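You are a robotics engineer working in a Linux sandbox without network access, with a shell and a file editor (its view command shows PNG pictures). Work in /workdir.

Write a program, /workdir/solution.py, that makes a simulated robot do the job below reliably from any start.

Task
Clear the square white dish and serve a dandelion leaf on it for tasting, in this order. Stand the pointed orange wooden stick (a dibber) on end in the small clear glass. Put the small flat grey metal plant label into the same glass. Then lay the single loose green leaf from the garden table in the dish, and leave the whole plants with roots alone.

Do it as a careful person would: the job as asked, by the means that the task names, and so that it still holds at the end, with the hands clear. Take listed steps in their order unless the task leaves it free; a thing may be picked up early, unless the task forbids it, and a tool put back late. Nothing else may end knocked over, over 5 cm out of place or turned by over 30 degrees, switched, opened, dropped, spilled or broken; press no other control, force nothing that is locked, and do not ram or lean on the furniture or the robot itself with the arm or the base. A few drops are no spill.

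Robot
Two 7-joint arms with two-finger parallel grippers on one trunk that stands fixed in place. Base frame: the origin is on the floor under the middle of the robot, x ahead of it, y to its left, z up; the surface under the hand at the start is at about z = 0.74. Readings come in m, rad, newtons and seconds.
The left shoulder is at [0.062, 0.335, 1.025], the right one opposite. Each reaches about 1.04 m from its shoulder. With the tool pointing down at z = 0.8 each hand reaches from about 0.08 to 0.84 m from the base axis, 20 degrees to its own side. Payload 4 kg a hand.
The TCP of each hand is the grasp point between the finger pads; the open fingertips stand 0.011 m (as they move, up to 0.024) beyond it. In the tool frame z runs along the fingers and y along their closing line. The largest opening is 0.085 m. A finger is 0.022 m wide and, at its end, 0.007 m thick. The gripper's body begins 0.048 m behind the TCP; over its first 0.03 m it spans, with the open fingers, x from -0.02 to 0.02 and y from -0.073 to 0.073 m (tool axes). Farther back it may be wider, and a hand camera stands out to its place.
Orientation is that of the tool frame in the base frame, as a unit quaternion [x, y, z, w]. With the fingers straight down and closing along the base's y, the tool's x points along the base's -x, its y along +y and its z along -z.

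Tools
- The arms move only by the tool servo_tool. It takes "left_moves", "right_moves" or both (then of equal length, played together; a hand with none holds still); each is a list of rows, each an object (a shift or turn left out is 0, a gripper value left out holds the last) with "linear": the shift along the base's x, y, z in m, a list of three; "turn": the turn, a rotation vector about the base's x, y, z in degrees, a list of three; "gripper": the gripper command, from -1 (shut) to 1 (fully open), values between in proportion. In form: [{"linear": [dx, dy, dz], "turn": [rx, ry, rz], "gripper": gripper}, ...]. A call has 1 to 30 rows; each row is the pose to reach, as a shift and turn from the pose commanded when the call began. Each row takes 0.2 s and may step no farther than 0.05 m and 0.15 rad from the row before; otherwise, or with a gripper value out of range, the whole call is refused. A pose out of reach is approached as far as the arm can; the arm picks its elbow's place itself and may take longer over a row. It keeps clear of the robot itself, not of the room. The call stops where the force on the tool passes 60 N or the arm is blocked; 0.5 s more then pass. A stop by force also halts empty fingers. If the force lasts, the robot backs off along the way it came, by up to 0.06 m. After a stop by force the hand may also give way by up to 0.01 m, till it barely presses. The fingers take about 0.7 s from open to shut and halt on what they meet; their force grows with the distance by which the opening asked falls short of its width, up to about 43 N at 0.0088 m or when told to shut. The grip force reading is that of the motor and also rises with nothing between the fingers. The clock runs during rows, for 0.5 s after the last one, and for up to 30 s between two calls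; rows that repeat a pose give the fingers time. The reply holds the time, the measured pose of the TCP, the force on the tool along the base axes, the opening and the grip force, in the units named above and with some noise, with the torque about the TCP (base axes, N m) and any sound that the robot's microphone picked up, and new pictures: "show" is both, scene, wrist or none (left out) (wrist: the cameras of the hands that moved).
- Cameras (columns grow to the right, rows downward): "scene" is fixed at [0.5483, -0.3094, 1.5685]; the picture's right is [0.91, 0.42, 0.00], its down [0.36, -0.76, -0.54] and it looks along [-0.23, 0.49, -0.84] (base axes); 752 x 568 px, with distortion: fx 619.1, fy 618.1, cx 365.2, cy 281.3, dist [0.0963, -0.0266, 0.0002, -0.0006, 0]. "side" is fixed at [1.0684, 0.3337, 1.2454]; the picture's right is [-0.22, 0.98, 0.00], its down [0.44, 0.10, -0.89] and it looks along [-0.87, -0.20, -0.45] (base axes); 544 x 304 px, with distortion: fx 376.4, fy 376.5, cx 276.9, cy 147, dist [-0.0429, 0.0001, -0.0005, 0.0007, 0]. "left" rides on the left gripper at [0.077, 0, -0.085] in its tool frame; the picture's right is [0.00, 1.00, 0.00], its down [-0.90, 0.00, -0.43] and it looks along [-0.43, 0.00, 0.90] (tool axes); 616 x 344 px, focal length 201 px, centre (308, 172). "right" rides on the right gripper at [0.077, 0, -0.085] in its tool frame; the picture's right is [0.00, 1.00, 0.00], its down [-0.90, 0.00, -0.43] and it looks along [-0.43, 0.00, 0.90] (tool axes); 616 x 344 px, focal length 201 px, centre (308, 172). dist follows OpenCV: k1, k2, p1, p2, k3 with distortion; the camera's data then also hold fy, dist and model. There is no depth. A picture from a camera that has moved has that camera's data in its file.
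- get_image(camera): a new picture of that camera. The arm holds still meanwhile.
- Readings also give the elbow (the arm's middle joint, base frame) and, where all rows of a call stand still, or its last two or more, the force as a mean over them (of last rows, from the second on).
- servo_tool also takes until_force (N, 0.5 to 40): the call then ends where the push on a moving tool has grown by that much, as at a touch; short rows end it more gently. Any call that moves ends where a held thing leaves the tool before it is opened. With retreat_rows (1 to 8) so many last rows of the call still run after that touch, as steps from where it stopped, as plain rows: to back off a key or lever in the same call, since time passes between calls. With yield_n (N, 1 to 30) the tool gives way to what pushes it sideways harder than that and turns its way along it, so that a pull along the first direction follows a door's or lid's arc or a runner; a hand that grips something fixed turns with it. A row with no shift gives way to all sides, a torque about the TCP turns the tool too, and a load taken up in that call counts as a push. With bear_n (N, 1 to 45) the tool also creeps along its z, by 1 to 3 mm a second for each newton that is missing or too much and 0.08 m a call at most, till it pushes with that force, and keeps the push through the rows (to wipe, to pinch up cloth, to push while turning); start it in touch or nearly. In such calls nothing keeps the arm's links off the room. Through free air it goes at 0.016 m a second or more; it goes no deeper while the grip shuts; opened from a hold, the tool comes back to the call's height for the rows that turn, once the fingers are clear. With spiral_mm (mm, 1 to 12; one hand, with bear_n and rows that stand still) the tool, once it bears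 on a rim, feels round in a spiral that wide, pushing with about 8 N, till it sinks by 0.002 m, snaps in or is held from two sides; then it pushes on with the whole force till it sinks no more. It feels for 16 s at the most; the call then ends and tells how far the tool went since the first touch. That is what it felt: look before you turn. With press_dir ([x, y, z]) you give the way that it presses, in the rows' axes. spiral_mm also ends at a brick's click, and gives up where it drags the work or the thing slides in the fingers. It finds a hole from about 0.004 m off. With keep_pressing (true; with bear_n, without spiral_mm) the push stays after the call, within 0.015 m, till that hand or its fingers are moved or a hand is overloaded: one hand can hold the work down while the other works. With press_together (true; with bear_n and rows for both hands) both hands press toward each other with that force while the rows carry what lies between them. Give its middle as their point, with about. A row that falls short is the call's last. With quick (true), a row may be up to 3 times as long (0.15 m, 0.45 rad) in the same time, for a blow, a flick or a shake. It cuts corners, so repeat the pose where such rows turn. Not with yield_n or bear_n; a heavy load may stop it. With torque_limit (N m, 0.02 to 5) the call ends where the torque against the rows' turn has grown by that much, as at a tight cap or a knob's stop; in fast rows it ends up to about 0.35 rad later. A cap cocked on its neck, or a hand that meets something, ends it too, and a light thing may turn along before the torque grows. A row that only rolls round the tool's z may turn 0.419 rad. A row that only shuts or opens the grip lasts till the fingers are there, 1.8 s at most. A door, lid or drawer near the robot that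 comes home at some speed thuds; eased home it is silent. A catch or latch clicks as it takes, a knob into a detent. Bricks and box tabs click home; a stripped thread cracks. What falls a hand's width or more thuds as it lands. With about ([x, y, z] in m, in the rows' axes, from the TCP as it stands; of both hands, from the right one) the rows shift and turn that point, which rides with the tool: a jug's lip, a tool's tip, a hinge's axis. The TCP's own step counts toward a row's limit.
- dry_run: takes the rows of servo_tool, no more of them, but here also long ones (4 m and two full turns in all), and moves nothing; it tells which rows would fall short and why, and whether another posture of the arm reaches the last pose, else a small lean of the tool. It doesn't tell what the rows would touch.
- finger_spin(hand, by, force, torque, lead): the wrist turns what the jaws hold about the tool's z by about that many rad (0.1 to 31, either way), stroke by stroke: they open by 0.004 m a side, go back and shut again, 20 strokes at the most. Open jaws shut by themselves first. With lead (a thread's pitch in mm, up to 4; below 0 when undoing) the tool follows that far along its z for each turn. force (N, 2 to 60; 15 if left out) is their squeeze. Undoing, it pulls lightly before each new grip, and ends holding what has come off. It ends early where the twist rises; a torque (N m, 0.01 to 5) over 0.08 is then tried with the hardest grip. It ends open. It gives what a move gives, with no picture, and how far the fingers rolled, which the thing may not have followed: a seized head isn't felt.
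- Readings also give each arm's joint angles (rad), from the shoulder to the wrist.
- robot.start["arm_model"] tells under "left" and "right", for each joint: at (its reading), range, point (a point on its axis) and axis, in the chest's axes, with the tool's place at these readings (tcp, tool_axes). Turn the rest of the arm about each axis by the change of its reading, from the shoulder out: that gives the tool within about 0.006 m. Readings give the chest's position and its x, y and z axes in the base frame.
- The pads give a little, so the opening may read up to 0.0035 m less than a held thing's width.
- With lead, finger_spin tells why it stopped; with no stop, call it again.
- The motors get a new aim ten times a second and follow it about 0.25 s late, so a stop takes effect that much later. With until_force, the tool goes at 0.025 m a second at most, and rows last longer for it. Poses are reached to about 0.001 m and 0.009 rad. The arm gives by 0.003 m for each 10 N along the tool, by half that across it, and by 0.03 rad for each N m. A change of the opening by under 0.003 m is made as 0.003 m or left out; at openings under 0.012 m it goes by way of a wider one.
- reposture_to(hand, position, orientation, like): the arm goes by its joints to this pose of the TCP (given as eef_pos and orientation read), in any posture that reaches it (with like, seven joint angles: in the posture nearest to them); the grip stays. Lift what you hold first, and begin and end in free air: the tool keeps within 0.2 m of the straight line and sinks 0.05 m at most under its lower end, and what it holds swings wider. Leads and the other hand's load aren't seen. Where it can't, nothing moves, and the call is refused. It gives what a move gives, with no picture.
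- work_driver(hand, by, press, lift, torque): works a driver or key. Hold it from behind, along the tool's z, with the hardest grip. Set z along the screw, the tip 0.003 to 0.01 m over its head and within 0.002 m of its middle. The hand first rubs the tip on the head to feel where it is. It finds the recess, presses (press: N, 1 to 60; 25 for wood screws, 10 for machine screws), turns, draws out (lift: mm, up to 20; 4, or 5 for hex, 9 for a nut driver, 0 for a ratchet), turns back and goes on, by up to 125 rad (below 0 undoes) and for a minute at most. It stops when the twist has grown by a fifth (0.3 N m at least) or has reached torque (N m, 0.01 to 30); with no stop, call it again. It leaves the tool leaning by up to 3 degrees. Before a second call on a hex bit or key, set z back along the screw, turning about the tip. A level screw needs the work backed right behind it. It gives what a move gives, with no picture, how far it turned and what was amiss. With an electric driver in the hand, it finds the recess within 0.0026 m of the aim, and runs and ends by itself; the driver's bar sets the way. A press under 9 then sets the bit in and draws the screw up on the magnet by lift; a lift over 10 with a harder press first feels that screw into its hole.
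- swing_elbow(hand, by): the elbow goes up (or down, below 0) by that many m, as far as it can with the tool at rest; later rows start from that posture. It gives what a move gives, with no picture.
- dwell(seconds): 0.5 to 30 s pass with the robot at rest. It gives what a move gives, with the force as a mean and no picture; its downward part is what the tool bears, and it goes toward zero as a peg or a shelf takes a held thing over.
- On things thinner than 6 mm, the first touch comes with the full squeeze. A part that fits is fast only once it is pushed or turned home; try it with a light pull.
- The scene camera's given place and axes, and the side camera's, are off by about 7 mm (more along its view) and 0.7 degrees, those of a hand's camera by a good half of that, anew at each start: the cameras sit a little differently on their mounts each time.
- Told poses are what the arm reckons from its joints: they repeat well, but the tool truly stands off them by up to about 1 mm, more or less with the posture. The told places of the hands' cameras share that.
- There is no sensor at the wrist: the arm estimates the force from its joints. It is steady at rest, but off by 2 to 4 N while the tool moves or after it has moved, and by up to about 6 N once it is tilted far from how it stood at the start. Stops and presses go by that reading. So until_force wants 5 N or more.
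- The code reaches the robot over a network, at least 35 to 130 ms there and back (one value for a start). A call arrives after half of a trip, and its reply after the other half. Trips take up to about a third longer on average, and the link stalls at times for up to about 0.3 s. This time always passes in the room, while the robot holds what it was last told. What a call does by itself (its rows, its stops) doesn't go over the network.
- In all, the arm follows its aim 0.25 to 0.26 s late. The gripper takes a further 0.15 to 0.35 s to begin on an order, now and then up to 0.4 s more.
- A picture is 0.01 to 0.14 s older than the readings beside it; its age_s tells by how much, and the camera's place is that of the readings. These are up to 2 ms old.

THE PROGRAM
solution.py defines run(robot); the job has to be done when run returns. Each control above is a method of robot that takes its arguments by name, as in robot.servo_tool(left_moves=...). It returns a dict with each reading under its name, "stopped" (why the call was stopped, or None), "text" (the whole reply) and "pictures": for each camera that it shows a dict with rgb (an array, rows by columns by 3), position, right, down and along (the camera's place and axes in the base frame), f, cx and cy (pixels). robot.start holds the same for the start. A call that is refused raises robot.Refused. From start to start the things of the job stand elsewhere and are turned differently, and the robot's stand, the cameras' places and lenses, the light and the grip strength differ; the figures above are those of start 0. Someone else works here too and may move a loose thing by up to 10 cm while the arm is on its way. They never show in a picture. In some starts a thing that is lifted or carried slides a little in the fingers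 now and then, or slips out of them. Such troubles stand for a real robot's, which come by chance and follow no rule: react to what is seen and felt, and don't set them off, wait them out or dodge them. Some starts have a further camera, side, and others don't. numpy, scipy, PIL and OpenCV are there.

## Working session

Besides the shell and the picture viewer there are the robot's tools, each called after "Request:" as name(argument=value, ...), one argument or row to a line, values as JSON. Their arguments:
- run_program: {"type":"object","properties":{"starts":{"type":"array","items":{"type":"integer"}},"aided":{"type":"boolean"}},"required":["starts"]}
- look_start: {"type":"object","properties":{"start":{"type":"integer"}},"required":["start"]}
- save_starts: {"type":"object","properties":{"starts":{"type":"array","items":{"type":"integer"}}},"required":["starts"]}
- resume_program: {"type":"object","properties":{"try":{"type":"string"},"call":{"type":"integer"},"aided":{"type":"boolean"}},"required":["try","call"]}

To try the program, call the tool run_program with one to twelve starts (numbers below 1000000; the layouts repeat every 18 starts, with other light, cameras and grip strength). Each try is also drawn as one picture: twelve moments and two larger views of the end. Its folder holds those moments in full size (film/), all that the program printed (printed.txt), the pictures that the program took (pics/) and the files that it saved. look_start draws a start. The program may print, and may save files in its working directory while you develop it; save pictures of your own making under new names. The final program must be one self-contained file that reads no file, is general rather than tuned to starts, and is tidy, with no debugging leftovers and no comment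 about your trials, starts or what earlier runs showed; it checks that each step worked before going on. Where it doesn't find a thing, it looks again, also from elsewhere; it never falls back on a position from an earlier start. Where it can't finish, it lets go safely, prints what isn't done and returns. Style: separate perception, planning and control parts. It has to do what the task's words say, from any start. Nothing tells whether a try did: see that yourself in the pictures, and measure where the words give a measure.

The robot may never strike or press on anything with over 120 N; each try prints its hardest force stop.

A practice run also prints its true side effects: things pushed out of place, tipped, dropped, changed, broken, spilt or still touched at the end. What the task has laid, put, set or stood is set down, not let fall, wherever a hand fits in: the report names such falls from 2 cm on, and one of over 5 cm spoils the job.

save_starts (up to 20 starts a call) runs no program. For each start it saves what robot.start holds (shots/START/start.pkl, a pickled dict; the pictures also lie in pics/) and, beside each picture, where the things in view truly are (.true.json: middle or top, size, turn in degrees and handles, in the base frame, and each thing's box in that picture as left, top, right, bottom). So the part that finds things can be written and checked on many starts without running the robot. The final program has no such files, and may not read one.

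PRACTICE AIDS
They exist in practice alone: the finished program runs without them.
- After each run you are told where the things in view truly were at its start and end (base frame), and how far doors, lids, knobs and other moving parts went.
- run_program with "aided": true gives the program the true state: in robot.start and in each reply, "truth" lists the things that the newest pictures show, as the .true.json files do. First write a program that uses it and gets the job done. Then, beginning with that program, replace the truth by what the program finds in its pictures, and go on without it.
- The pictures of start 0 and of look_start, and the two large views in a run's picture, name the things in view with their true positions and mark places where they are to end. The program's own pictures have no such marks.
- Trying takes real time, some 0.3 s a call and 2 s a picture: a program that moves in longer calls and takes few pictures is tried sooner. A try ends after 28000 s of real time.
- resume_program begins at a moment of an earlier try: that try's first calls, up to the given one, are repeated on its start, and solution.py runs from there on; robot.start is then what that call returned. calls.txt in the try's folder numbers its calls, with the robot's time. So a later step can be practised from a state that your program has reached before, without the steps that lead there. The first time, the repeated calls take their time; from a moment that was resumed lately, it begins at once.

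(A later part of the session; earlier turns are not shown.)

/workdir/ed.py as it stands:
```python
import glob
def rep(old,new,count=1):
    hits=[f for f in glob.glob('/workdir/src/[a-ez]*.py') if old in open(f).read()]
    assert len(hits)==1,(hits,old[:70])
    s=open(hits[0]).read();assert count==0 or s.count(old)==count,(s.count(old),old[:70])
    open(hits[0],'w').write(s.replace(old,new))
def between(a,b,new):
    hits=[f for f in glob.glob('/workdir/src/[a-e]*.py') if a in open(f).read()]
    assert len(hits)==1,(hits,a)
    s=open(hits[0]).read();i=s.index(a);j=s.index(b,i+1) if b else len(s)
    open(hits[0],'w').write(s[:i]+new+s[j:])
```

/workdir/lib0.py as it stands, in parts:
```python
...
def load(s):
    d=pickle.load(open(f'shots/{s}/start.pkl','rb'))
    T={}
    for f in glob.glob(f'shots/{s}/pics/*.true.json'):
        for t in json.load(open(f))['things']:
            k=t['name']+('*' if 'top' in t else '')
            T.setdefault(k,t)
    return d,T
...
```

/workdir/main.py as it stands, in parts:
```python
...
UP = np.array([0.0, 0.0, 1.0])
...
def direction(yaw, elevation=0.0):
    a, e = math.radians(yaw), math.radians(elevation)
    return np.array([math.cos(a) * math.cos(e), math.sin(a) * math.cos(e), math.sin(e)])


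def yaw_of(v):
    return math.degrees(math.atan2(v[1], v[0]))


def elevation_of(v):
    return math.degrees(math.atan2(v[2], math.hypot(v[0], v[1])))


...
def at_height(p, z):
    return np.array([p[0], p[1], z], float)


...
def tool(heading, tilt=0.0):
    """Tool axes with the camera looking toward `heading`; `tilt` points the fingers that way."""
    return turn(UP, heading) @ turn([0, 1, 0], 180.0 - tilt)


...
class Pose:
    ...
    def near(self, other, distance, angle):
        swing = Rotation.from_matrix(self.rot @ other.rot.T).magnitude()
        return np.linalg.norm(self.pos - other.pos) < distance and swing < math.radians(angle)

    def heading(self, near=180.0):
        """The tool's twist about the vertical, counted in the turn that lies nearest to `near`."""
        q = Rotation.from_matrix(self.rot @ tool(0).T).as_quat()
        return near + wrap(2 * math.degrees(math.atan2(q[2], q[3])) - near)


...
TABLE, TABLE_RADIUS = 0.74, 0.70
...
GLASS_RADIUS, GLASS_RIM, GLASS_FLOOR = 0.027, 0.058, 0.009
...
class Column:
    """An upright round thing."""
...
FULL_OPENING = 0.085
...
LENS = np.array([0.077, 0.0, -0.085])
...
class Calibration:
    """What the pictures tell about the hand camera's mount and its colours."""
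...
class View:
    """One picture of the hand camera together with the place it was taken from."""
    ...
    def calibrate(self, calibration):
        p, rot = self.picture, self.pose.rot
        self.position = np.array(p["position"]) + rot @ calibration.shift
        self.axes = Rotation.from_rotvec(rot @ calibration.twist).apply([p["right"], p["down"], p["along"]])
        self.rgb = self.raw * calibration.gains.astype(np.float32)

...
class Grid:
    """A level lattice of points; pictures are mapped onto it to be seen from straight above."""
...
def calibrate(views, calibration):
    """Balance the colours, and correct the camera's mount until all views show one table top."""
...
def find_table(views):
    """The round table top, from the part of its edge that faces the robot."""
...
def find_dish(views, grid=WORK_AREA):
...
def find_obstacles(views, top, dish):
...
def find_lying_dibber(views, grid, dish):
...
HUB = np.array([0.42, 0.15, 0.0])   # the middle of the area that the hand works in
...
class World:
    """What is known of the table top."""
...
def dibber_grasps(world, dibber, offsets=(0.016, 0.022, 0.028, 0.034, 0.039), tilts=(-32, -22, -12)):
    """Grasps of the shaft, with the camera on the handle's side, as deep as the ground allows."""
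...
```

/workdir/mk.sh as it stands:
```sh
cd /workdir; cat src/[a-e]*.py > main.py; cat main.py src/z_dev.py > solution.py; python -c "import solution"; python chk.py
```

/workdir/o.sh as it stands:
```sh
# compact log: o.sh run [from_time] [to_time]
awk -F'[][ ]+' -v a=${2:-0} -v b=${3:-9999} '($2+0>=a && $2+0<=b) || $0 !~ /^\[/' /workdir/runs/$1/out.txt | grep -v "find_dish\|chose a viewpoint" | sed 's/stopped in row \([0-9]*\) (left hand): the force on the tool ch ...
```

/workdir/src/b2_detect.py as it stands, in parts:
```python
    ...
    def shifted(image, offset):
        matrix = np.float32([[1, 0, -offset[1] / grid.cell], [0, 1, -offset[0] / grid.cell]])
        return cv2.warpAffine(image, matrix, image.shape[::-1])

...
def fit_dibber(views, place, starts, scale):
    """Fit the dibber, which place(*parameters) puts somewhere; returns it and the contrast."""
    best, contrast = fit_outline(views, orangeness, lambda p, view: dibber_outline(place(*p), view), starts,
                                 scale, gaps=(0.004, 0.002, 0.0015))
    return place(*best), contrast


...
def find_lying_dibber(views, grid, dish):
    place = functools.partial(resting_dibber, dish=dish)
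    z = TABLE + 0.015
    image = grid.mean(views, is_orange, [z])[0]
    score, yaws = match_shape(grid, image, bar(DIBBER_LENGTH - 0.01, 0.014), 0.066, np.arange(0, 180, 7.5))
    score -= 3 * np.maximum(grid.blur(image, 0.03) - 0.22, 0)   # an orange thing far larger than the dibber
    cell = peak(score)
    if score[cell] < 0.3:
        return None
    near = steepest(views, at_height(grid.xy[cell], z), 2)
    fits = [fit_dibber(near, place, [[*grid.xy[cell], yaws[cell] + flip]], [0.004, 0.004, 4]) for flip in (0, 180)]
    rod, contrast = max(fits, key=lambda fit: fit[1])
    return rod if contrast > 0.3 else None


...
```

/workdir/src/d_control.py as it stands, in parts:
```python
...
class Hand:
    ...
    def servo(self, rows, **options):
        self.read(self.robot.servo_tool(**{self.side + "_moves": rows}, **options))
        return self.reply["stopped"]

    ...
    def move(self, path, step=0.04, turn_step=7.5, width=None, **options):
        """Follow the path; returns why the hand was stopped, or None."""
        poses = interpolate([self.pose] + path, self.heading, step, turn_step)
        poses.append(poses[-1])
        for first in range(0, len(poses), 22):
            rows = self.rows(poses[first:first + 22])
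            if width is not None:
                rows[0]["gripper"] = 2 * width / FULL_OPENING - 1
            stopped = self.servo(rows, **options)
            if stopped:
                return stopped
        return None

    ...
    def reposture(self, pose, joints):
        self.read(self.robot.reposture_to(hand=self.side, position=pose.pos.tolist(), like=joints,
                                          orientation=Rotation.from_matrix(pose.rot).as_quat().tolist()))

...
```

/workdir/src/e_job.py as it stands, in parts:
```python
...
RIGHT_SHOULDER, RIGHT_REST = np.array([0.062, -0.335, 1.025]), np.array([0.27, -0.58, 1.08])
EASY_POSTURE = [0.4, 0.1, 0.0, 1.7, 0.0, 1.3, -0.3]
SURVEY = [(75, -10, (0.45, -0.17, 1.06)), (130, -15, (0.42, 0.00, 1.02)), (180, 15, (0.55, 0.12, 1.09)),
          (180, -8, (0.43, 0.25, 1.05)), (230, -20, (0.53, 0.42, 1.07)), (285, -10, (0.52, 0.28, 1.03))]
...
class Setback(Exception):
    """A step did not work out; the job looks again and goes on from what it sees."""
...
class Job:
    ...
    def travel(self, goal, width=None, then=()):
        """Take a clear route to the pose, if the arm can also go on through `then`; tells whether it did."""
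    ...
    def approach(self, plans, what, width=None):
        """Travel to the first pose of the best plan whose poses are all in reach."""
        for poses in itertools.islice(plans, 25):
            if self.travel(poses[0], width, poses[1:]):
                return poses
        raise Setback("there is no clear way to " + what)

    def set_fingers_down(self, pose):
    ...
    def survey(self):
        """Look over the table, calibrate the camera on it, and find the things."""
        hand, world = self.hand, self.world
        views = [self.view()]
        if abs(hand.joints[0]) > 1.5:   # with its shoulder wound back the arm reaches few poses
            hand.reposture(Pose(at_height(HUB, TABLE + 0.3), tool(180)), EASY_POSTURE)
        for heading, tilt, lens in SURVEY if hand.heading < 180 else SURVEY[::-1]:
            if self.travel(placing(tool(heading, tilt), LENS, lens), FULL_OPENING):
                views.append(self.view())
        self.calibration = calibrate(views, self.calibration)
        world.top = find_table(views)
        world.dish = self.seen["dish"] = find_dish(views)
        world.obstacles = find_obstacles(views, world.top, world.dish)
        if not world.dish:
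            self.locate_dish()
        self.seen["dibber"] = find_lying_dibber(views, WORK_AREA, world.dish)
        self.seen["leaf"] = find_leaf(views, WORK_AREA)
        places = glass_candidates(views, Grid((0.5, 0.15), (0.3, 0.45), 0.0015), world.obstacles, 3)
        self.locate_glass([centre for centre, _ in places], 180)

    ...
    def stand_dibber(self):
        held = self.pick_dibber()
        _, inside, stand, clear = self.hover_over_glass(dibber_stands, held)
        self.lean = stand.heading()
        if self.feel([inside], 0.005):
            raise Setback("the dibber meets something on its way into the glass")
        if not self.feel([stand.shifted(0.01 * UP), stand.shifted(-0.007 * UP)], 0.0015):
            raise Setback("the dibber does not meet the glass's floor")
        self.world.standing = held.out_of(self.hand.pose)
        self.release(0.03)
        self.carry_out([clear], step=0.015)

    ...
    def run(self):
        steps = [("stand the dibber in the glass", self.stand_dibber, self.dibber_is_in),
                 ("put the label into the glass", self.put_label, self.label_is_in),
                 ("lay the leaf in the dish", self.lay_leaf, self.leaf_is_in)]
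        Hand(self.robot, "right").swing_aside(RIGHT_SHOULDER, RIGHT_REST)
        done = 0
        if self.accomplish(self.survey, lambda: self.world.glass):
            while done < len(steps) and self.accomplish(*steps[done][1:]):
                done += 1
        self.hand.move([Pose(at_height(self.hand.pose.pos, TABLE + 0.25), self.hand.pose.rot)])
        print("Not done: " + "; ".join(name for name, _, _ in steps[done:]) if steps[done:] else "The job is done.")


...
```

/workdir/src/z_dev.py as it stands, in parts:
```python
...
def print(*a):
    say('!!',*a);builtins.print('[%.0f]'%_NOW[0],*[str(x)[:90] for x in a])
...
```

```bash
cd /workdir; sh o.sh 035_start117 0 200 | head -80; echo ------; sh o.sh 033_start113 0 110 | head -50
```

```text
t-20_p4 SLIP zt 0.7 z0 0.5 fz 10 9.6/24 rise -0.1 roll 1.2 0.741
t20_p1 SLIP zt 0.5 z0 0.5 fz 3 9.3/23 rise -0.1 roll 1.1 0.741
gone [0.385, -0.006, 0.001]
------
t-15_o2_w1 ok zt 0.5 z0 0.3 9.7/34 rise 0.1 0.747
t-25_o1_w1 ok zt 0.5 z0 0.3 9.7/33 rise 0.2 0.747
t-15_o2_w7 RIDE zt 0.7 z0 0.7 7.6/1 rise 0.8 0.747
gone [0.515, 0.174, 0.741]
```

View /workdir/runs/035_start117/film.png

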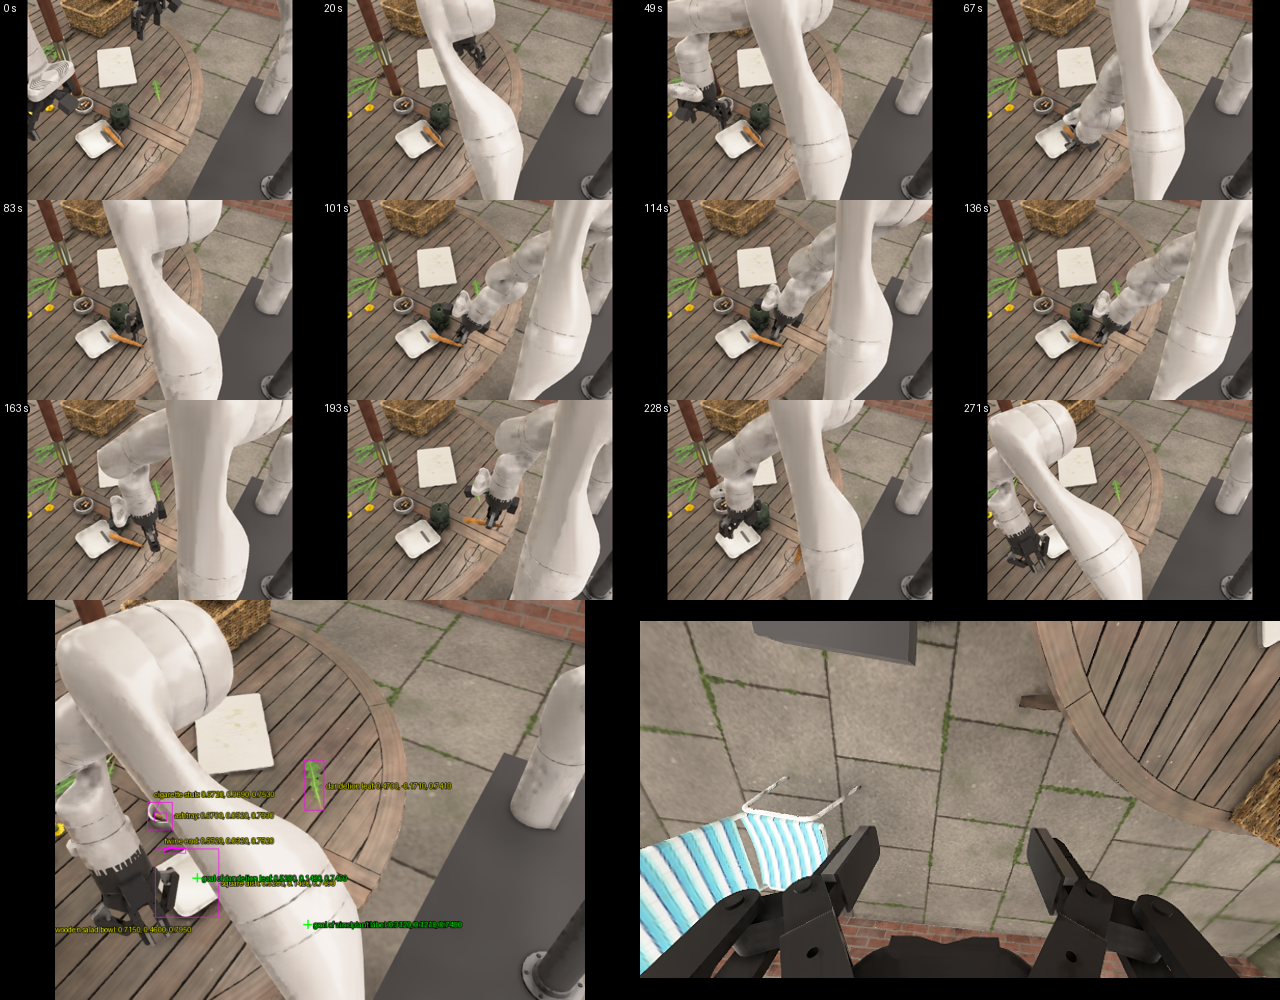

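```bash
cd /workdir; ls runs/035_start117/pics | head -80; head -120 runs/035_start117/calls.txt | cut -c1-150 | grep -v dry_run
```

```text
000_left.json
000_left.png
000_right.json
000_right.png
000_scene.json
000_scene.png
000_side.json
000_side.png
002_left.json
002_left.png
008_left.json
008_left.png
012_left.json
012_left.png
016_left.json
016_left.png
019_left.json
019_left.png
023_left.json
023_left.png
026_left.json
026_left.png
030_left.json
030_left.png
034_left.json
034_left.png
039_left.json
039_left.png
053_left.json
053_left.png
056_left.json
056_left.png
060_left.json
060_left.png
064_left.json
064_left.png
069_left.json
069_left.png
073_left.json
073_left.png
076_left.json
076_left.png
080_left.json
080_left.png
086_left.json
086_left.png
090_left.json
090_left.png
093_left.json
093_left.png
097_left.json
097_left.png
102_left.json
102_left.png
105_left.json
105_left.png
109_left.json
109_left.png
112_left.json
112_left.png
118_left.json
118_left.png
121_left.json
121_left.png
125_left.json
125_left.png
128_left.json
128_left.png
133_left.json
133_left.png
141_left.json
141_left.png
144_left.json
144_left.png
148_left.json
148_left.png
156_left.json
156_left.png
160_left.json
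160_left.png
1 4.6 s servo_tool
2 5.4 s servo_tool
3 14.1 s reposture_to
5 18.9 s servo_tool
6 19.7 s servo_tool
8 23.0 s servo_tool
9 23.9 s servo_tool
11 27.8 s servo_tool
12 28.7 s servo_tool
14 31.1 s servo_tool
15 31.9 s servo_tool
17 35.1 s servo_tool
18 35.9 s servo_tool
20 39.1 s servo_tool
21 39.9 s servo_tool
23 53.1 s servo_tool
24 54.0 s servo_tool
26 56.4 s servo_tool
27 57.2 s servo_tool
30 61.0 s servo_tool
31 61.8 s servo_tool
32 64.1 s servo_tool
33 66.7 s servo_tool
34 68.5 s servo_tool
35 70.2 s servo_tool
37 71.9 s servo_tool
38 73.7 s servo_tool
39 75.1 s servo_tool
41 78.4 s servo_tool
42 79.2 s servo_tool
44 82.5 s servo_tool
45 83.3 s servo_tool
47 87.3 s servo_tool
48 88.1 s servo_tool
50 92.8 s servo_tool
51 93.6 s servo_tool
54 98.8 s servo_tool
55 99.6 s servo_tool
57 102.4 s servo_tool
58 103.2 s servo_tool
60 105.9 s servo_tool
61 106.7 s servo_tool
63 109.7 s servo_tool
64 110.5 s servo_tool
65 113.6 s servo_tool
66 115.0 s servo_tool
68 117.2 s servo_tool
69 118.0 s servo_tool
71 121.2 s servo_tool
72 122.1 s servo_tool
74 126.0 s servo_tool
75 126.9 s servo_tool
77 130.8 s servo_tool
78 131.6 s servo_tool
81 135.9 s servo_tool
82 136.7 s servo_tool
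84 139.8 s servo_tool
85 140.6 s servo_tool
87 143.2 s servo_tool
88 144.1 s servo_tool
90 146.9 s servo_tool
91 147.7 s servo_tool
92 150.6 s servo_tool
93 152.0 s servo_tool
95 154.2 s servo_tool
96 155.0 s servo_tool
98 158.3 s servo_tool
99 159.2 s servo_tool
101 163.0 s servo_tool
102 163.8 s servo_tool
104 167.7 s servo_tool
105 168.5 s servo_tool
108 173.0 s servo_tool
109 173.9 s servo_tool
110 176.6 s servo_tool
111 179.3 s servo_tool
112 181.3 s servo_tool
113 182.9 s servo_tool
115 187.3 s servo_tool
116 188.1 s servo_tool
118 191.8 s servo_tool
119 192.6 s servo_tool
```

```bash
cd /workdir; cat hv.py; cat runs/035_start117/pics/064_left.json; ls runs/035_start117/pics | grep left.png | tr '\n' ' '
```

```text
from dl import *
import re,copy
def loadcal(d):
    """calibration as printed in out.txt; gains from the survey views"""
    V,L=runviews(d)
    m=re.search(r'calibrate \S+ \((.*?)\) \((.*?)\)',open(d+"/out.txt").read())
    sh=np.array(eval(m[1]))/1000;tw=np.array(eval(m[2]))/57.3;grid=Grid((0.55,0.12),(0.25,0.40),0.004)
    cols=np.concatenate([a[b] for a,b in (v.sample(v.raw,grid.at(0.74)) for v in V[:7])])
    c=Calibration(sh,tw,WOOD/np.median(cols,0))
    for v in V:v.calibrate(c)
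    return V,L,c
def calls(d,key):
    return [int(m) for m in re.findall(r'c(\d+)\] '+key,open(d+'/out.txt').read())]
def tdib(v):
    t=tru(v,'wooden dibber');return t and Rod(np.array(t['centre']),direction(t['yaw'],t['tilt']))
{"position": [0.497, 0.1039, 0.9601], "right": [-0.3235, -0.9462, 0.0036], "down": [-0.9127, 0.3131, 0.2623], "along": [-0.2494, 0.0816, -0.9649], "f": 200.7, "cx": 308.0, "cy": 172.0, "age_s": 0.025}000_left.png 002_left.png 008_left.png 012_left.png 016_left.png 019_left.png 023_left.png 026_left.png 030_left.png 034_left.png 039_left.png 053_left.png 056_left.png 060_left.png 064_left.png 069_left.png 073_left.png 076_left.png 080_left.png 086_left.png 090_left.png 093_left.png 097_left.png 102_left.png 105_left.png 109_left.png 112_left.png 118_left.png 121_left.png 125_left.png 128_left.png 133_left.png 141_left.png 144_left.png 148_left.png 156_left.png 160_left.png 163_left.png 166_left.png 168_left.png 169_left.png 180_left.png 190_left.png 199_left.png 
```

```bash
cd /workdir; sh mk.sh; cat > rp.py <<'E'
from main import *
import json,glob,sys
from PIL import Image
def jview(path,cal,width=0.085):
    p=json.load(open(path+'.json'));p['rgb']=np.array(Image.open(path+'.png').convert('RGB'))
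    C=np.array([[0,1,0],[-0.9026,0,-0.4305],[-0.4305,0,0.9026]])
    A=np.array([p['right'],p['down'],p['along']])
    rot=Rotation.from_matrix(A.T@C).as_matrix()
    return View(p,Pose(np.array(p['position'])-rot@LENS,rot),width,cal)
def survey_of(d,n=7):
    fs=sorted(glob.glob(d+'/pics/*_left.png'))[1:]
    cal=Calibration(np.zeros(3),np.zeros(3),np.ones(3))
    V=[jview(f[:-4],cal) for f in fs[:n]]
    cal=calibrate(V,cal);w=World([]);w.top=find_table(V);w.dish=find_dish(V);w.obstacles=find_obstacles(V,w.top,w.dish)
    return cal,w,V,fs
E
cat > t12.py <<'E'
from rp import *
d='runs/035_start117'
cal,w,V,fs=survey_of(d)
w.glass=Column(np.array([0.347,0.127,0.74]),GLASS_RADIUS,GLASS_RIM)
print(cal.shift,w.dish,[c.centre for c in w.obstacles])
for f in fs[10:28]:
    v=jview(f[:-4],cal,0.026 if v_w(f) else 0.085) if False else jview(f[:-4],cal,0.026)
    dish=find_dish([v],Grid(w.dish.centre[:2],0.2,0.002)) or w.dish
    w.dish=dish
    r=find_lying_dibber([v],Grid((0.45,0.1),0.2,0.0015),dish)
    g=dibber_grasps(w,r) if r else []
    print(f[-12:],(v.pose.pos*1000).round(),round(v.pose.heading()),v.pose.rot[:,2].round(2),'|',r and ((r.centre*1000).round(1),round(yaw_of(r.axis)),round(elevation_of(r.axis),1)),len(g),g and ((g[0].hover.pos*1000).round(),round(g[0].hover.heading())))
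E
python t12.py; python mont.py 2>&1 | head -3; cat mont.py | head -20
```

```text
unused: [] []
long: []
[-0.00335978 -0.00400477  0.00561778] Dish(centre=array([0.52634204, 0.14015195, 0.74      ]), yaw=np.float64(71.41654294801944)) [array([0.504, 0.036, 0.74 ]), array([0.711, 0.456, 0.74 ]), array([0.666, 0.051, 0.74 ]), array([ 0.756, -0.003,  0.74 ])]
053_left.png [272. 120. 912.] 180 [ 0.17 -0.01 -0.99] | (array([432.5, 100.2, 757.9]), -163, -14.0) 2 (array([399.,  62., 814.]), 198)
056_left.png [313. 117. 909.] 135 [-0.12  0.12 -0.99] | (array([432.1, 100.3, 757.9]), -163, -14.0) 2 (array([399.,  62., 814.]), 198)
060_left.png [313. 121. 909.] 225 [-0.13 -0.12 -0.98] | (array([432. , 100.6, 757.9]), -163, -14.0) 2 (array([399.,  63., 814.]), 198)
064_left.png [440. 123. 863.] 161 [ 0.17 -0.06 -0.98] | (array([432.2, 100.2, 757.9]), -163, -14.0) 2 (array([399.,  62., 814.]), 198)
069_left.png [384.  85. 812.] 197 [ 0.41  0.13 -0.9 ] | (array([444.5, 104.4, 765.5]), -163, 12.1) 82 (array([402.,  68., 829.]), 187)
073_left.png [396.  89. 833.] 197 [ 0.33  0.1  -0.94] | (array([432.5, 100.7, 757.9]), -163, -14.0) 2 (array([399.,  63., 814.]), 198)
076_left.png [383.  85. 812.] 197 [ 0.42  0.13 -0.9 ] | (array([444.4, 104.6, 765.4]), -164, 12.1) 82 (array([402.,  68., 829.]), 187)
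080_left.png [396.  90. 833.] 196 [ 0.32  0.1  -0.94] | (array([432.7, 100.7, 757.9]), -163, -14.0) 2 (array([399.,  63., 814.]), 198)
086_left.png [274. 120. 912.] 180 [ 0.17 -0.   -0.99] | (array([437.3, 101.7, 758.2]), -163, -14.3) 4 (array([404.,  64., 814.]), 198)
090_left.png [312. 118. 909.] 135 [-0.12  0.12 -0.99] | (array([432.1, 100.2, 757.8]), -163, -13.8) 2 (array([399.,  62., 814.]), 198)
093_left.png [312. 121. 908.] 225 [-0.12 -0.13 -0.98] | (array([432.2, 100.7, 757.9]), -163, -14.0) 2 (array([399.,  63., 814.]), 198)
097_left.png [391.  87. 863.] 197 [ 0.17  0.05 -0.98] | (array([432.3, 100.7, 757.9]), -163, -14.0) 2 (array([399.,  63., 814.]), 198)
102_left.png [383.  85. 812.] 197 [ 0.42  0.13 -0.9 ] | (array([444.5, 104.6, 765.5]), -164, 12.1) 82 (array([402.,  68., 829.]), 187)
105_left.png [396.  89. 833.] 197 [ 0.32  0.1  -0.94] | (array([432.7, 100.8, 757.9]), -163, -14.0) 2 (array([399.,  63., 814.]), 198)
109_left.png [384.  85. 812.] 197 [ 0.42  0.13 -0.9 ] | (array([432.5, 100.6, 757.9]), -163, -14.0) 2 (array([399.,  63., 814.]), 198)
112_left.png [396.  90. 833.] 197 [ 0.33  0.09 -0.94] | (array([432.7, 100.5, 757.9]), -163, -14.0) 2 (array([399.,  63., 814.]), 198)
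118_left.png [272. 119. 912.] 180 [ 0.17  0.   -0.98] | (array([432.3, 100.2, 757.9]), -163, -14.0) 2 (array([399.,  62., 814.]), 198)
121_left.png [312. 118. 909.] 135 [-0.13  0.12 -0.98] | (array([431.9, 100.4, 757.8]), -163, -13.8) 2 (array([399.,  63., 814.]), 198)
Traceback (most recent call last):
  File "/workdir/mont.py", line 3, in <module>
    out,cols,sc=sys.argv[1],int(sys.argv[2]),float(sys.argv[3]);fs=sys.argv[4:]
import sys,cv2,glob,numpy as np,os
# usage: mont.py out cols scale files...
out,cols,sc=sys.argv[1],int(sys.argv[2]),float(sys.argv[3]);fs=sys.argv[4:]
ims=[]
for f in fs:
    m=cv2.imread(f);m=cv2.resize(m,None,fx=sc,fy=sc,interpolation=cv2.INTER_CUBIC if sc>1 else cv2.INTER_AREA)
    cv2.putText(m,os.path.basename(f)[:-4],(5,18),0,0.6,(0,0,255),2);ims.append(m)
h=max(m.shape[0] for m in ims);w=max(m.shape[1] for m in ims)
ims=[cv2.copyMakeBorder(m,0,h-m.shape[0],0,w-m.shape[1],0) for m in ims]
while len(ims)%cols: ims.append(ims[0]*0)
cv2.imwrite(out,np.vstack([np.hstack(ims[i:i+cols]) for i in range(0,len(ims),cols)]))
```

```bash
cd /workdir; cat > t12.py <<'E'
from rp import *
import time
d='runs/035_start117'
cal,w,V,fs=survey_of(d)
for n in (64,69,73,76,102,109):
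    v=jview(d+'/pics/%03d_left'%n,cal,0.026)
    dish=find_dish([v],Grid(w.dish.centre[:2],0.2,0.002)) or w.dish
    place=functools.partial(resting_dibber,dish=dish)
    out=[]
    t=time.time()
    for s in (-0.012,0,0.012,0.024):
        p=np.array([0.438,0.102,0])+s*direction(-163)
        r,c=fit_dibber([v],place,[[p[0],p[1],-163]],[0.004,0.004,4])
        out.append(((r.centre*1000).round().tolist(),round(elevation_of(r.axis)),round(c,2)))
    print(n,out,round(time.time()-t,1))
E
python t12.py; python mont.py m.png 2 1 runs/035_start117/pics/0{64,69,73}_left.png runs/035_start117/pics/133_left.png
```

```text
64 [([432.0, 100.0, 758.0], -14, np.float32(0.85)), ([432.0, 100.0, 758.0], -14, np.float32(0.85)), ([432.0, 100.0, 758.0], -14, np.float32(0.85)), ([432.0, 100.0, 758.0], -14, np.float32(0.85))] 1.6
69 [([444.0, 105.0, 765.0], 12, np.float32(0.72)), ([433.0, 101.0, 758.0], -14, np.float32(0.9)), ([433.0, 101.0, 758.0], -14, np.float32(0.9)), ([433.0, 101.0, 758.0], -14, np.float32(0.9))] 1.6
73 [([445.0, 105.0, 765.0], 12, np.float32(0.66)), ([432.0, 101.0, 758.0], -14, np.float32(0.87)), ([433.0, 101.0, 758.0], -14, np.float32(0.87)), ([433.0, 101.0, 758.0], -14, np.float32(0.87))] 1.5
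76 [([445.0, 105.0, 765.0], 12, np.float32(0.72)), ([433.0, 101.0, 758.0], -14, np.float32(0.9)), ([433.0, 101.0, 758.0], -14, np.float32(0.9)), ([433.0, 101.0, 758.0], -14, np.float32(0.9))] 1.7
102 [([445.0, 105.0, 765.0], 12, np.float32(0.71)), ([433.0, 101.0, 758.0], -14, np.float32(0.91)), ([433.0, 101.0, 758.0], -14, np.float32(0.91)), ([433.0, 101.0, 758.0], -14, np.float32(0.91))] 1.5
109 [([445.0, 104.0, 765.0], 12, np.float32(0.71)), ([433.0, 101.0, 758.0], -14, np.float32(0.91)), ([433.0, 101.0, 758.0], -14, np.float32(0.91)), ([433.0, 101.0, 758.0], -14, np.float32(0.91))] 1.5
```

View /workdir/m.png

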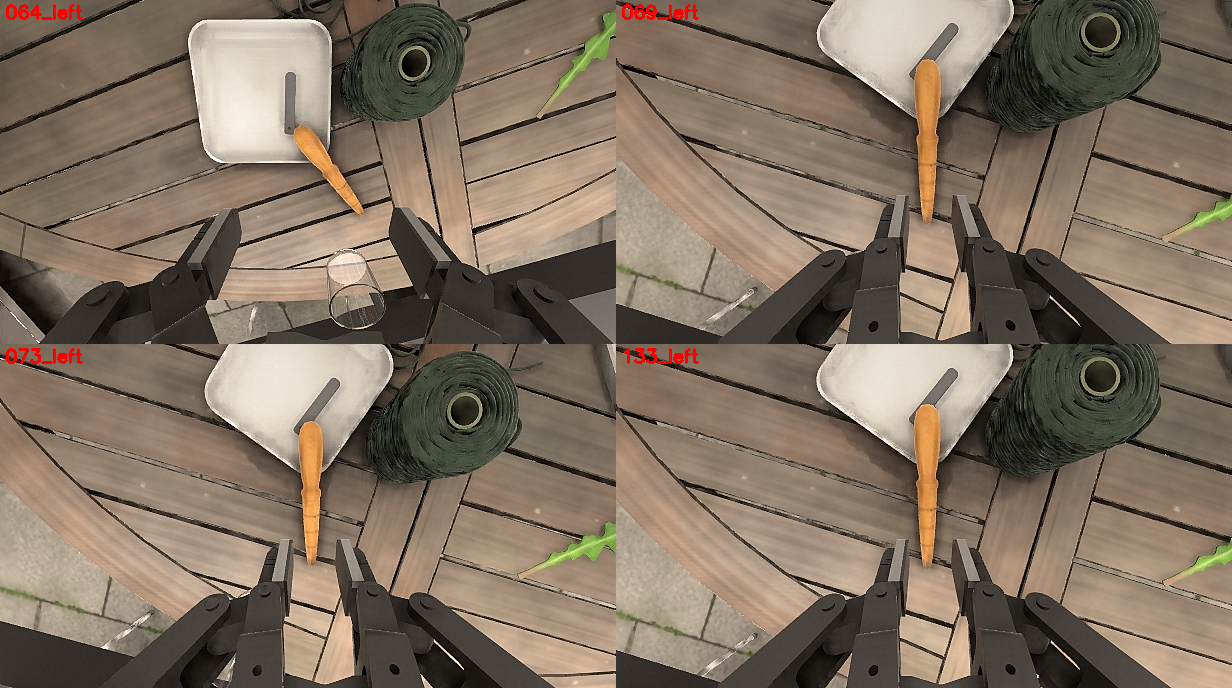

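```bash
cd /workdir; for r in runs/027_start* runs/028_start*; do echo -n "$(basename $r) "; grep -A12 "chose the glass" $r/out.txt | grep servo | head -3 | sed 's/stopped in row \([0-9]*\) (left hand): the force on the tool changed.*/TOUCH/' | awk '{for(i=1;i<=NF;i++) if($i=="servo"){printf "%s ", $(i+1)}; n=index($0,"F ["); printf "%s | ", substr($0,n+2,40)}'; echo; done; grep -v dry runs/033_start113/calls.txt | sed -n 25,45p
```

```text
027_start109 (387.6,252.2,878.0) [-0.7, -0.6, 0.2]  | (380.9,254.1,857.5) [0.8, -0.1, 1.2] TOUCH | (380.9,254.1,857.5) [0.9, -0.1, 0.5]  | 
027_start111 (539.0,395.5,877.7) [1.7, -1.6, -1.8]  | (535.2,401.0,855.3) [-0.4, -1.2, -0.5] TOUCH | (535.2,401.0,855.3) [-0.2, -1.2, -1.2]  | 
027_start113 (512.8,432.1,877.9) [0.2, 0.0, -0.5]  | (511.5,439.8,859.3) [-0.3, -0.3, -0.8] TOUCH | (511.6,439.8,859.4) [-0.1, -0.7, -1.1]  | 
027_start114 (458.0,467.7,876.8) [1.3, -2.5, -0.6]  | (453.5,472.4,854.8) [-0.3, -1.1, -1.2] TOUCH | (453.5,472.4,854.8) [-0.2, -1.4, -1.7]  | 
027_start116 (361.6,406.8,877.3) [0.2, 1.4, -0.4]  | (355.2,409.2,854.9) [-1.3, 0.4, 0.0] TOUCH | (355.2,409.2,854.9) [-1.2, 0.4, -0.5]  | 
027_start122 (662.5,196.2,877.5) [0.0, -0.6, -0.9]  | (667.4,202.8,854.4) [0.1, 0.2, -0.7] TOUCH | (666.3,202.3,854.5) [0.6, -0.2, -1.5]  | 
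027_start123 (408.0,9.6,878.4) [0.6, -0.7, 0.2]  | (405.5,4.1,856.9) [0.8, -0.6, 1.0] TOUCH | (405.6,4.1,856.9) [1.0, -0.7, 0.6]  | 
027_start125 (527.4,405.7,877.3) [1.9, -0.1, 0.4]  | (526.6,411.8,855.1) [1.6, -0.7, 0.2] TOUCH | (526.6,411.8,855.2) [1.6, -1.0, -0.3]  | 
028_start108 (338.9,222.5,877.4) [-0.2, 0.1, -0.3]  | (332.8,224.4,859.9) [0.1, 0.6, 2.4] TOUCH | (332.8,224.4,859.9) [0.1, 0.4, 1.7]  | 
028_start110 (461.1,420.0,877.1) [-0.6, -1.2, -0.3]  | (456.6,424.7,854.8) [0.9, -1.4, 1.0] TOUCH | (456.6,424.7,854.8) [1.3, -1.6, 0.3]  | 
028_start112 (311.6,55.6,877.1) [-0.7, 2.1, -0.5]  | (304.9,57.2,856.5) [0.2, 3.7, 1.3] TOUCH | (304.4,57.3,856.5) [1.0, 2.8, 0.0]  | 
028_start115 (296.8,101.3,877.7) [4.7, -2.8, -0.6]  | (292.0,97.3,856.3) [4.3, -2.0, 1.1] TOUCH | (292.0,97.3,856.3) [4.4, -1.9, 0.4]  | 
028_start117 (308.6,120.6,876.1) [-2.6, 0.5, 1.7]  | (302.0,122.3,856.1) [-1.8, -0.7, 1.7] TOUCH | (302.1,122.3,856.1) [-1.4, -0.7, 0.9]  | 
028_start118 (507.7,320.7,877.3) [1.1, 2.8, 1.9]  | (502.9,325.8,854.5) [0.0, 0.6, 2.0] TOUCH | (502.9,325.8,854.5) [0.0, 0.5, 1.6]  | 
028_start119 (338.9,40.4,877.7) [1.4, 0.7, 0.6]  | (333.3,35.6,856.3) [-0.3, 1.3, 0.4] TOUCH | (333.3,35.6,856.3) [-0.1, 1.4, 0.0]  | 
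028_start120 (469.5,298.5,877.0) [0.5, 0.6, -0.7]  | (464.0,301.8,854.5) [1.1, 0.0, 2.2] TOUCH | (464.0,301.8,854.5) [1.2, -0.1, 1.6]  | 
028_start121 (360.8,128.3,878.1) [-0.7, 0.5, 0.3]  | (355.0,129.7,855.2) [-0.6, 1.6, 0.4] TOUCH | (355.0,129.7,855.2) [-0.3, 1.4, -0.1]  | 
028_start124 (335.1,158.1,876.4) [2.4, 1.3, 2.5]  | (328.6,159.2,857.4) [2.4, 0.3, 3.1] TOUCH | (328.6,159.2,857.4) [2.7, 0.2, 2.5]  | 
36 66.5 s servo_tool
37 67.3 s servo_tool
38 68.1 s servo_tool
39 71.1 s servo_tool
40 75.9 s servo_tool
41 77.7 s servo_tool
42 79.3 s servo_tool
44 82.1 s servo_tool
45 82.9 s servo_tool
47 86.0 s servo_tool
48 86.8 s servo_tool
50 90.6 s servo_tool
51 91.4 s servo_tool
53 94.9 s servo_tool
54 95.7 s servo_tool
55 97.1 s servo_tool
57 100.2 s servo_tool
58 100.9 s servo_tool
59 102.3 s servo_tool
60 104.4 s servo_tool
61 105.4 s servo_tool
```

```bash
cd /workdir; cp -r src src_bak2; cat > e1.py <<'E'
from ed import *
rep('''    fits = [fit_dibber(near, place, [[*grid.xy[cell], yaws[cell] + flip]], [0.004, 0.004, 4]) for flip in (0, 180)]
    rod, contrast = max(fits, key=lambda fit: fit[1])
''','''    starts = [[*(grid.xy[cell] + shift * direction(yaws[cell])[:2]), yaws[cell] + flip]
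              for flip in (0, 180) for shift in (-0.012, 0.0, 0.012)]   # across the rim it may tip either way
    rod, contrast = max((fit_dibber(near, place, [start], [0.004, 0.004, 4]) for start in starts),
                        key=lambda fit: fit[1])
''')
rep('''            rows = self.rows(poses[first:first + 22])
            if width is not None:
                rows[0]["gripper"] = 2 * width / FULL_OPENING - 1
            stopped = self.servo(rows, **options)
            if stopped:
                return stopped
''','''            stretch = poses[first:first + 22]
            rows = self.rows(stretch)
            if width is not None:
                rows[0]["gripper"] = 2 * width / FULL_OPENING - 1
            stopped = self.servo(rows, **options)
            if stopped or not self.pose.near(stretch[-1], 0.012, 6):
                return stopped or "the arm fell short"
''')
rep('''        for poses in itertools.islice(plans, 25):
            if self.travel(poses[0], width, poses[1:]):
                return poses
        raise Setback("there is no clear way to " + what)
''','''        plans = list(itertools.islice(plans, 25))
        for poses in plans:
            if self.travel(poses[0], width, poses[1:]):
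                return poses
        if plans and self.unwind():
            return self.approach(plans, what, width)
        raise Setback("there is no clear way to " + what)

    def rise(self):
        hand = self.hand
        hand.move([Pose(at_height(hand.pose.pos, max(hand.pose.pos[2], TABLE + 0.25)), hand.pose.rot)])

    def unwind(self):
        """With its shoulder wound back the arm reaches few poses; tells whether it got out of such a posture."""
        hand = self.hand
        if abs(hand.joints[0]) < WOUND_BACK:
            return False
        if hand.pose.pos[2] < TABLE + 0.24:
            self.rise()
        hand.reposture(Pose(at_height(HUB, TABLE + 0.3), tool(180)), EASY_POSTURE)
        return abs(hand.joints[0]) < WOUND_BACK
''')
rep('''        if abs(hand.joints[0]) > 1.5:   # with its shoulder wound back the arm reaches few poses
            hand.reposture(Pose(at_height(HUB, TABLE + 0.3), tool(180)), EASY_POSTURE)
''','''        self.unwind()
''')
rep('''EASY_POSTURE = [0.4, 0.1, 0.0, 1.7, 0.0, 1.3, -0.3]
''','''EASY_POSTURE, WOUND_BACK = [0.4, 0.1, 0.0, 1.7, 0.0, 1.3, -0.3], 1.5   # joint angles in radians
''')
rep('''        self.hand.move([Pose(at_height(self.hand.pose.pos, TABLE + 0.25), self.hand.pose.rot)])
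''','''        self.rise()
''')
rep("stand.shifted(-0.007 * UP)], 0.0015)","stand.shifted(-0.007 * UP)], 0.001)")
E
python e1.py; sh mk.sh; cat summ.py | head -40
```

```text
unused: [] []
long: []
import json,glob,pickle,numpy as np,sys
for s in range(18):
    d=pickle.load(open(f'shots/{s}/start.pkl','rb'))
    T={}
    for f in glob.glob(f'shots/{s}/pics/*.true.json'):
        for t in json.load(open(f))['things']:
            k=t['name']+('*' if 'top' in t else '')
            T.setdefault((k,tuple(t.get('centre',t.get('top')))),t)
    print('==',s,list(d['pictures']),'L',d['left_eef_pos'],d['left_orientation'],'R',d['right_eef_pos'],d['right_orientation'],d['chest position'], 'scene',d['pictures']['scene']['position'],d['pictures']['scene']['rgb'].shape, d['pictures']['right']['rgb'].shape,d['pictures']['right']['f'])
    for (k,c),t in sorted(T.items()):
        if k in('wooden dibber','small glass','zinc plant label','dandelion leaf','square dish','twine spool'):
            print('  ',k,c,t.get('size'),t.get('yaw'),t.get('tilt'),t.get('foot_top_z',t.get('top_z')), t.get('own_corners',''))
    print('   others',sorted(set(k for k,c in T)-set(('wooden dibber','small glass','zinc plant label','dandelion leaf','square dish','twine spool'))))
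```

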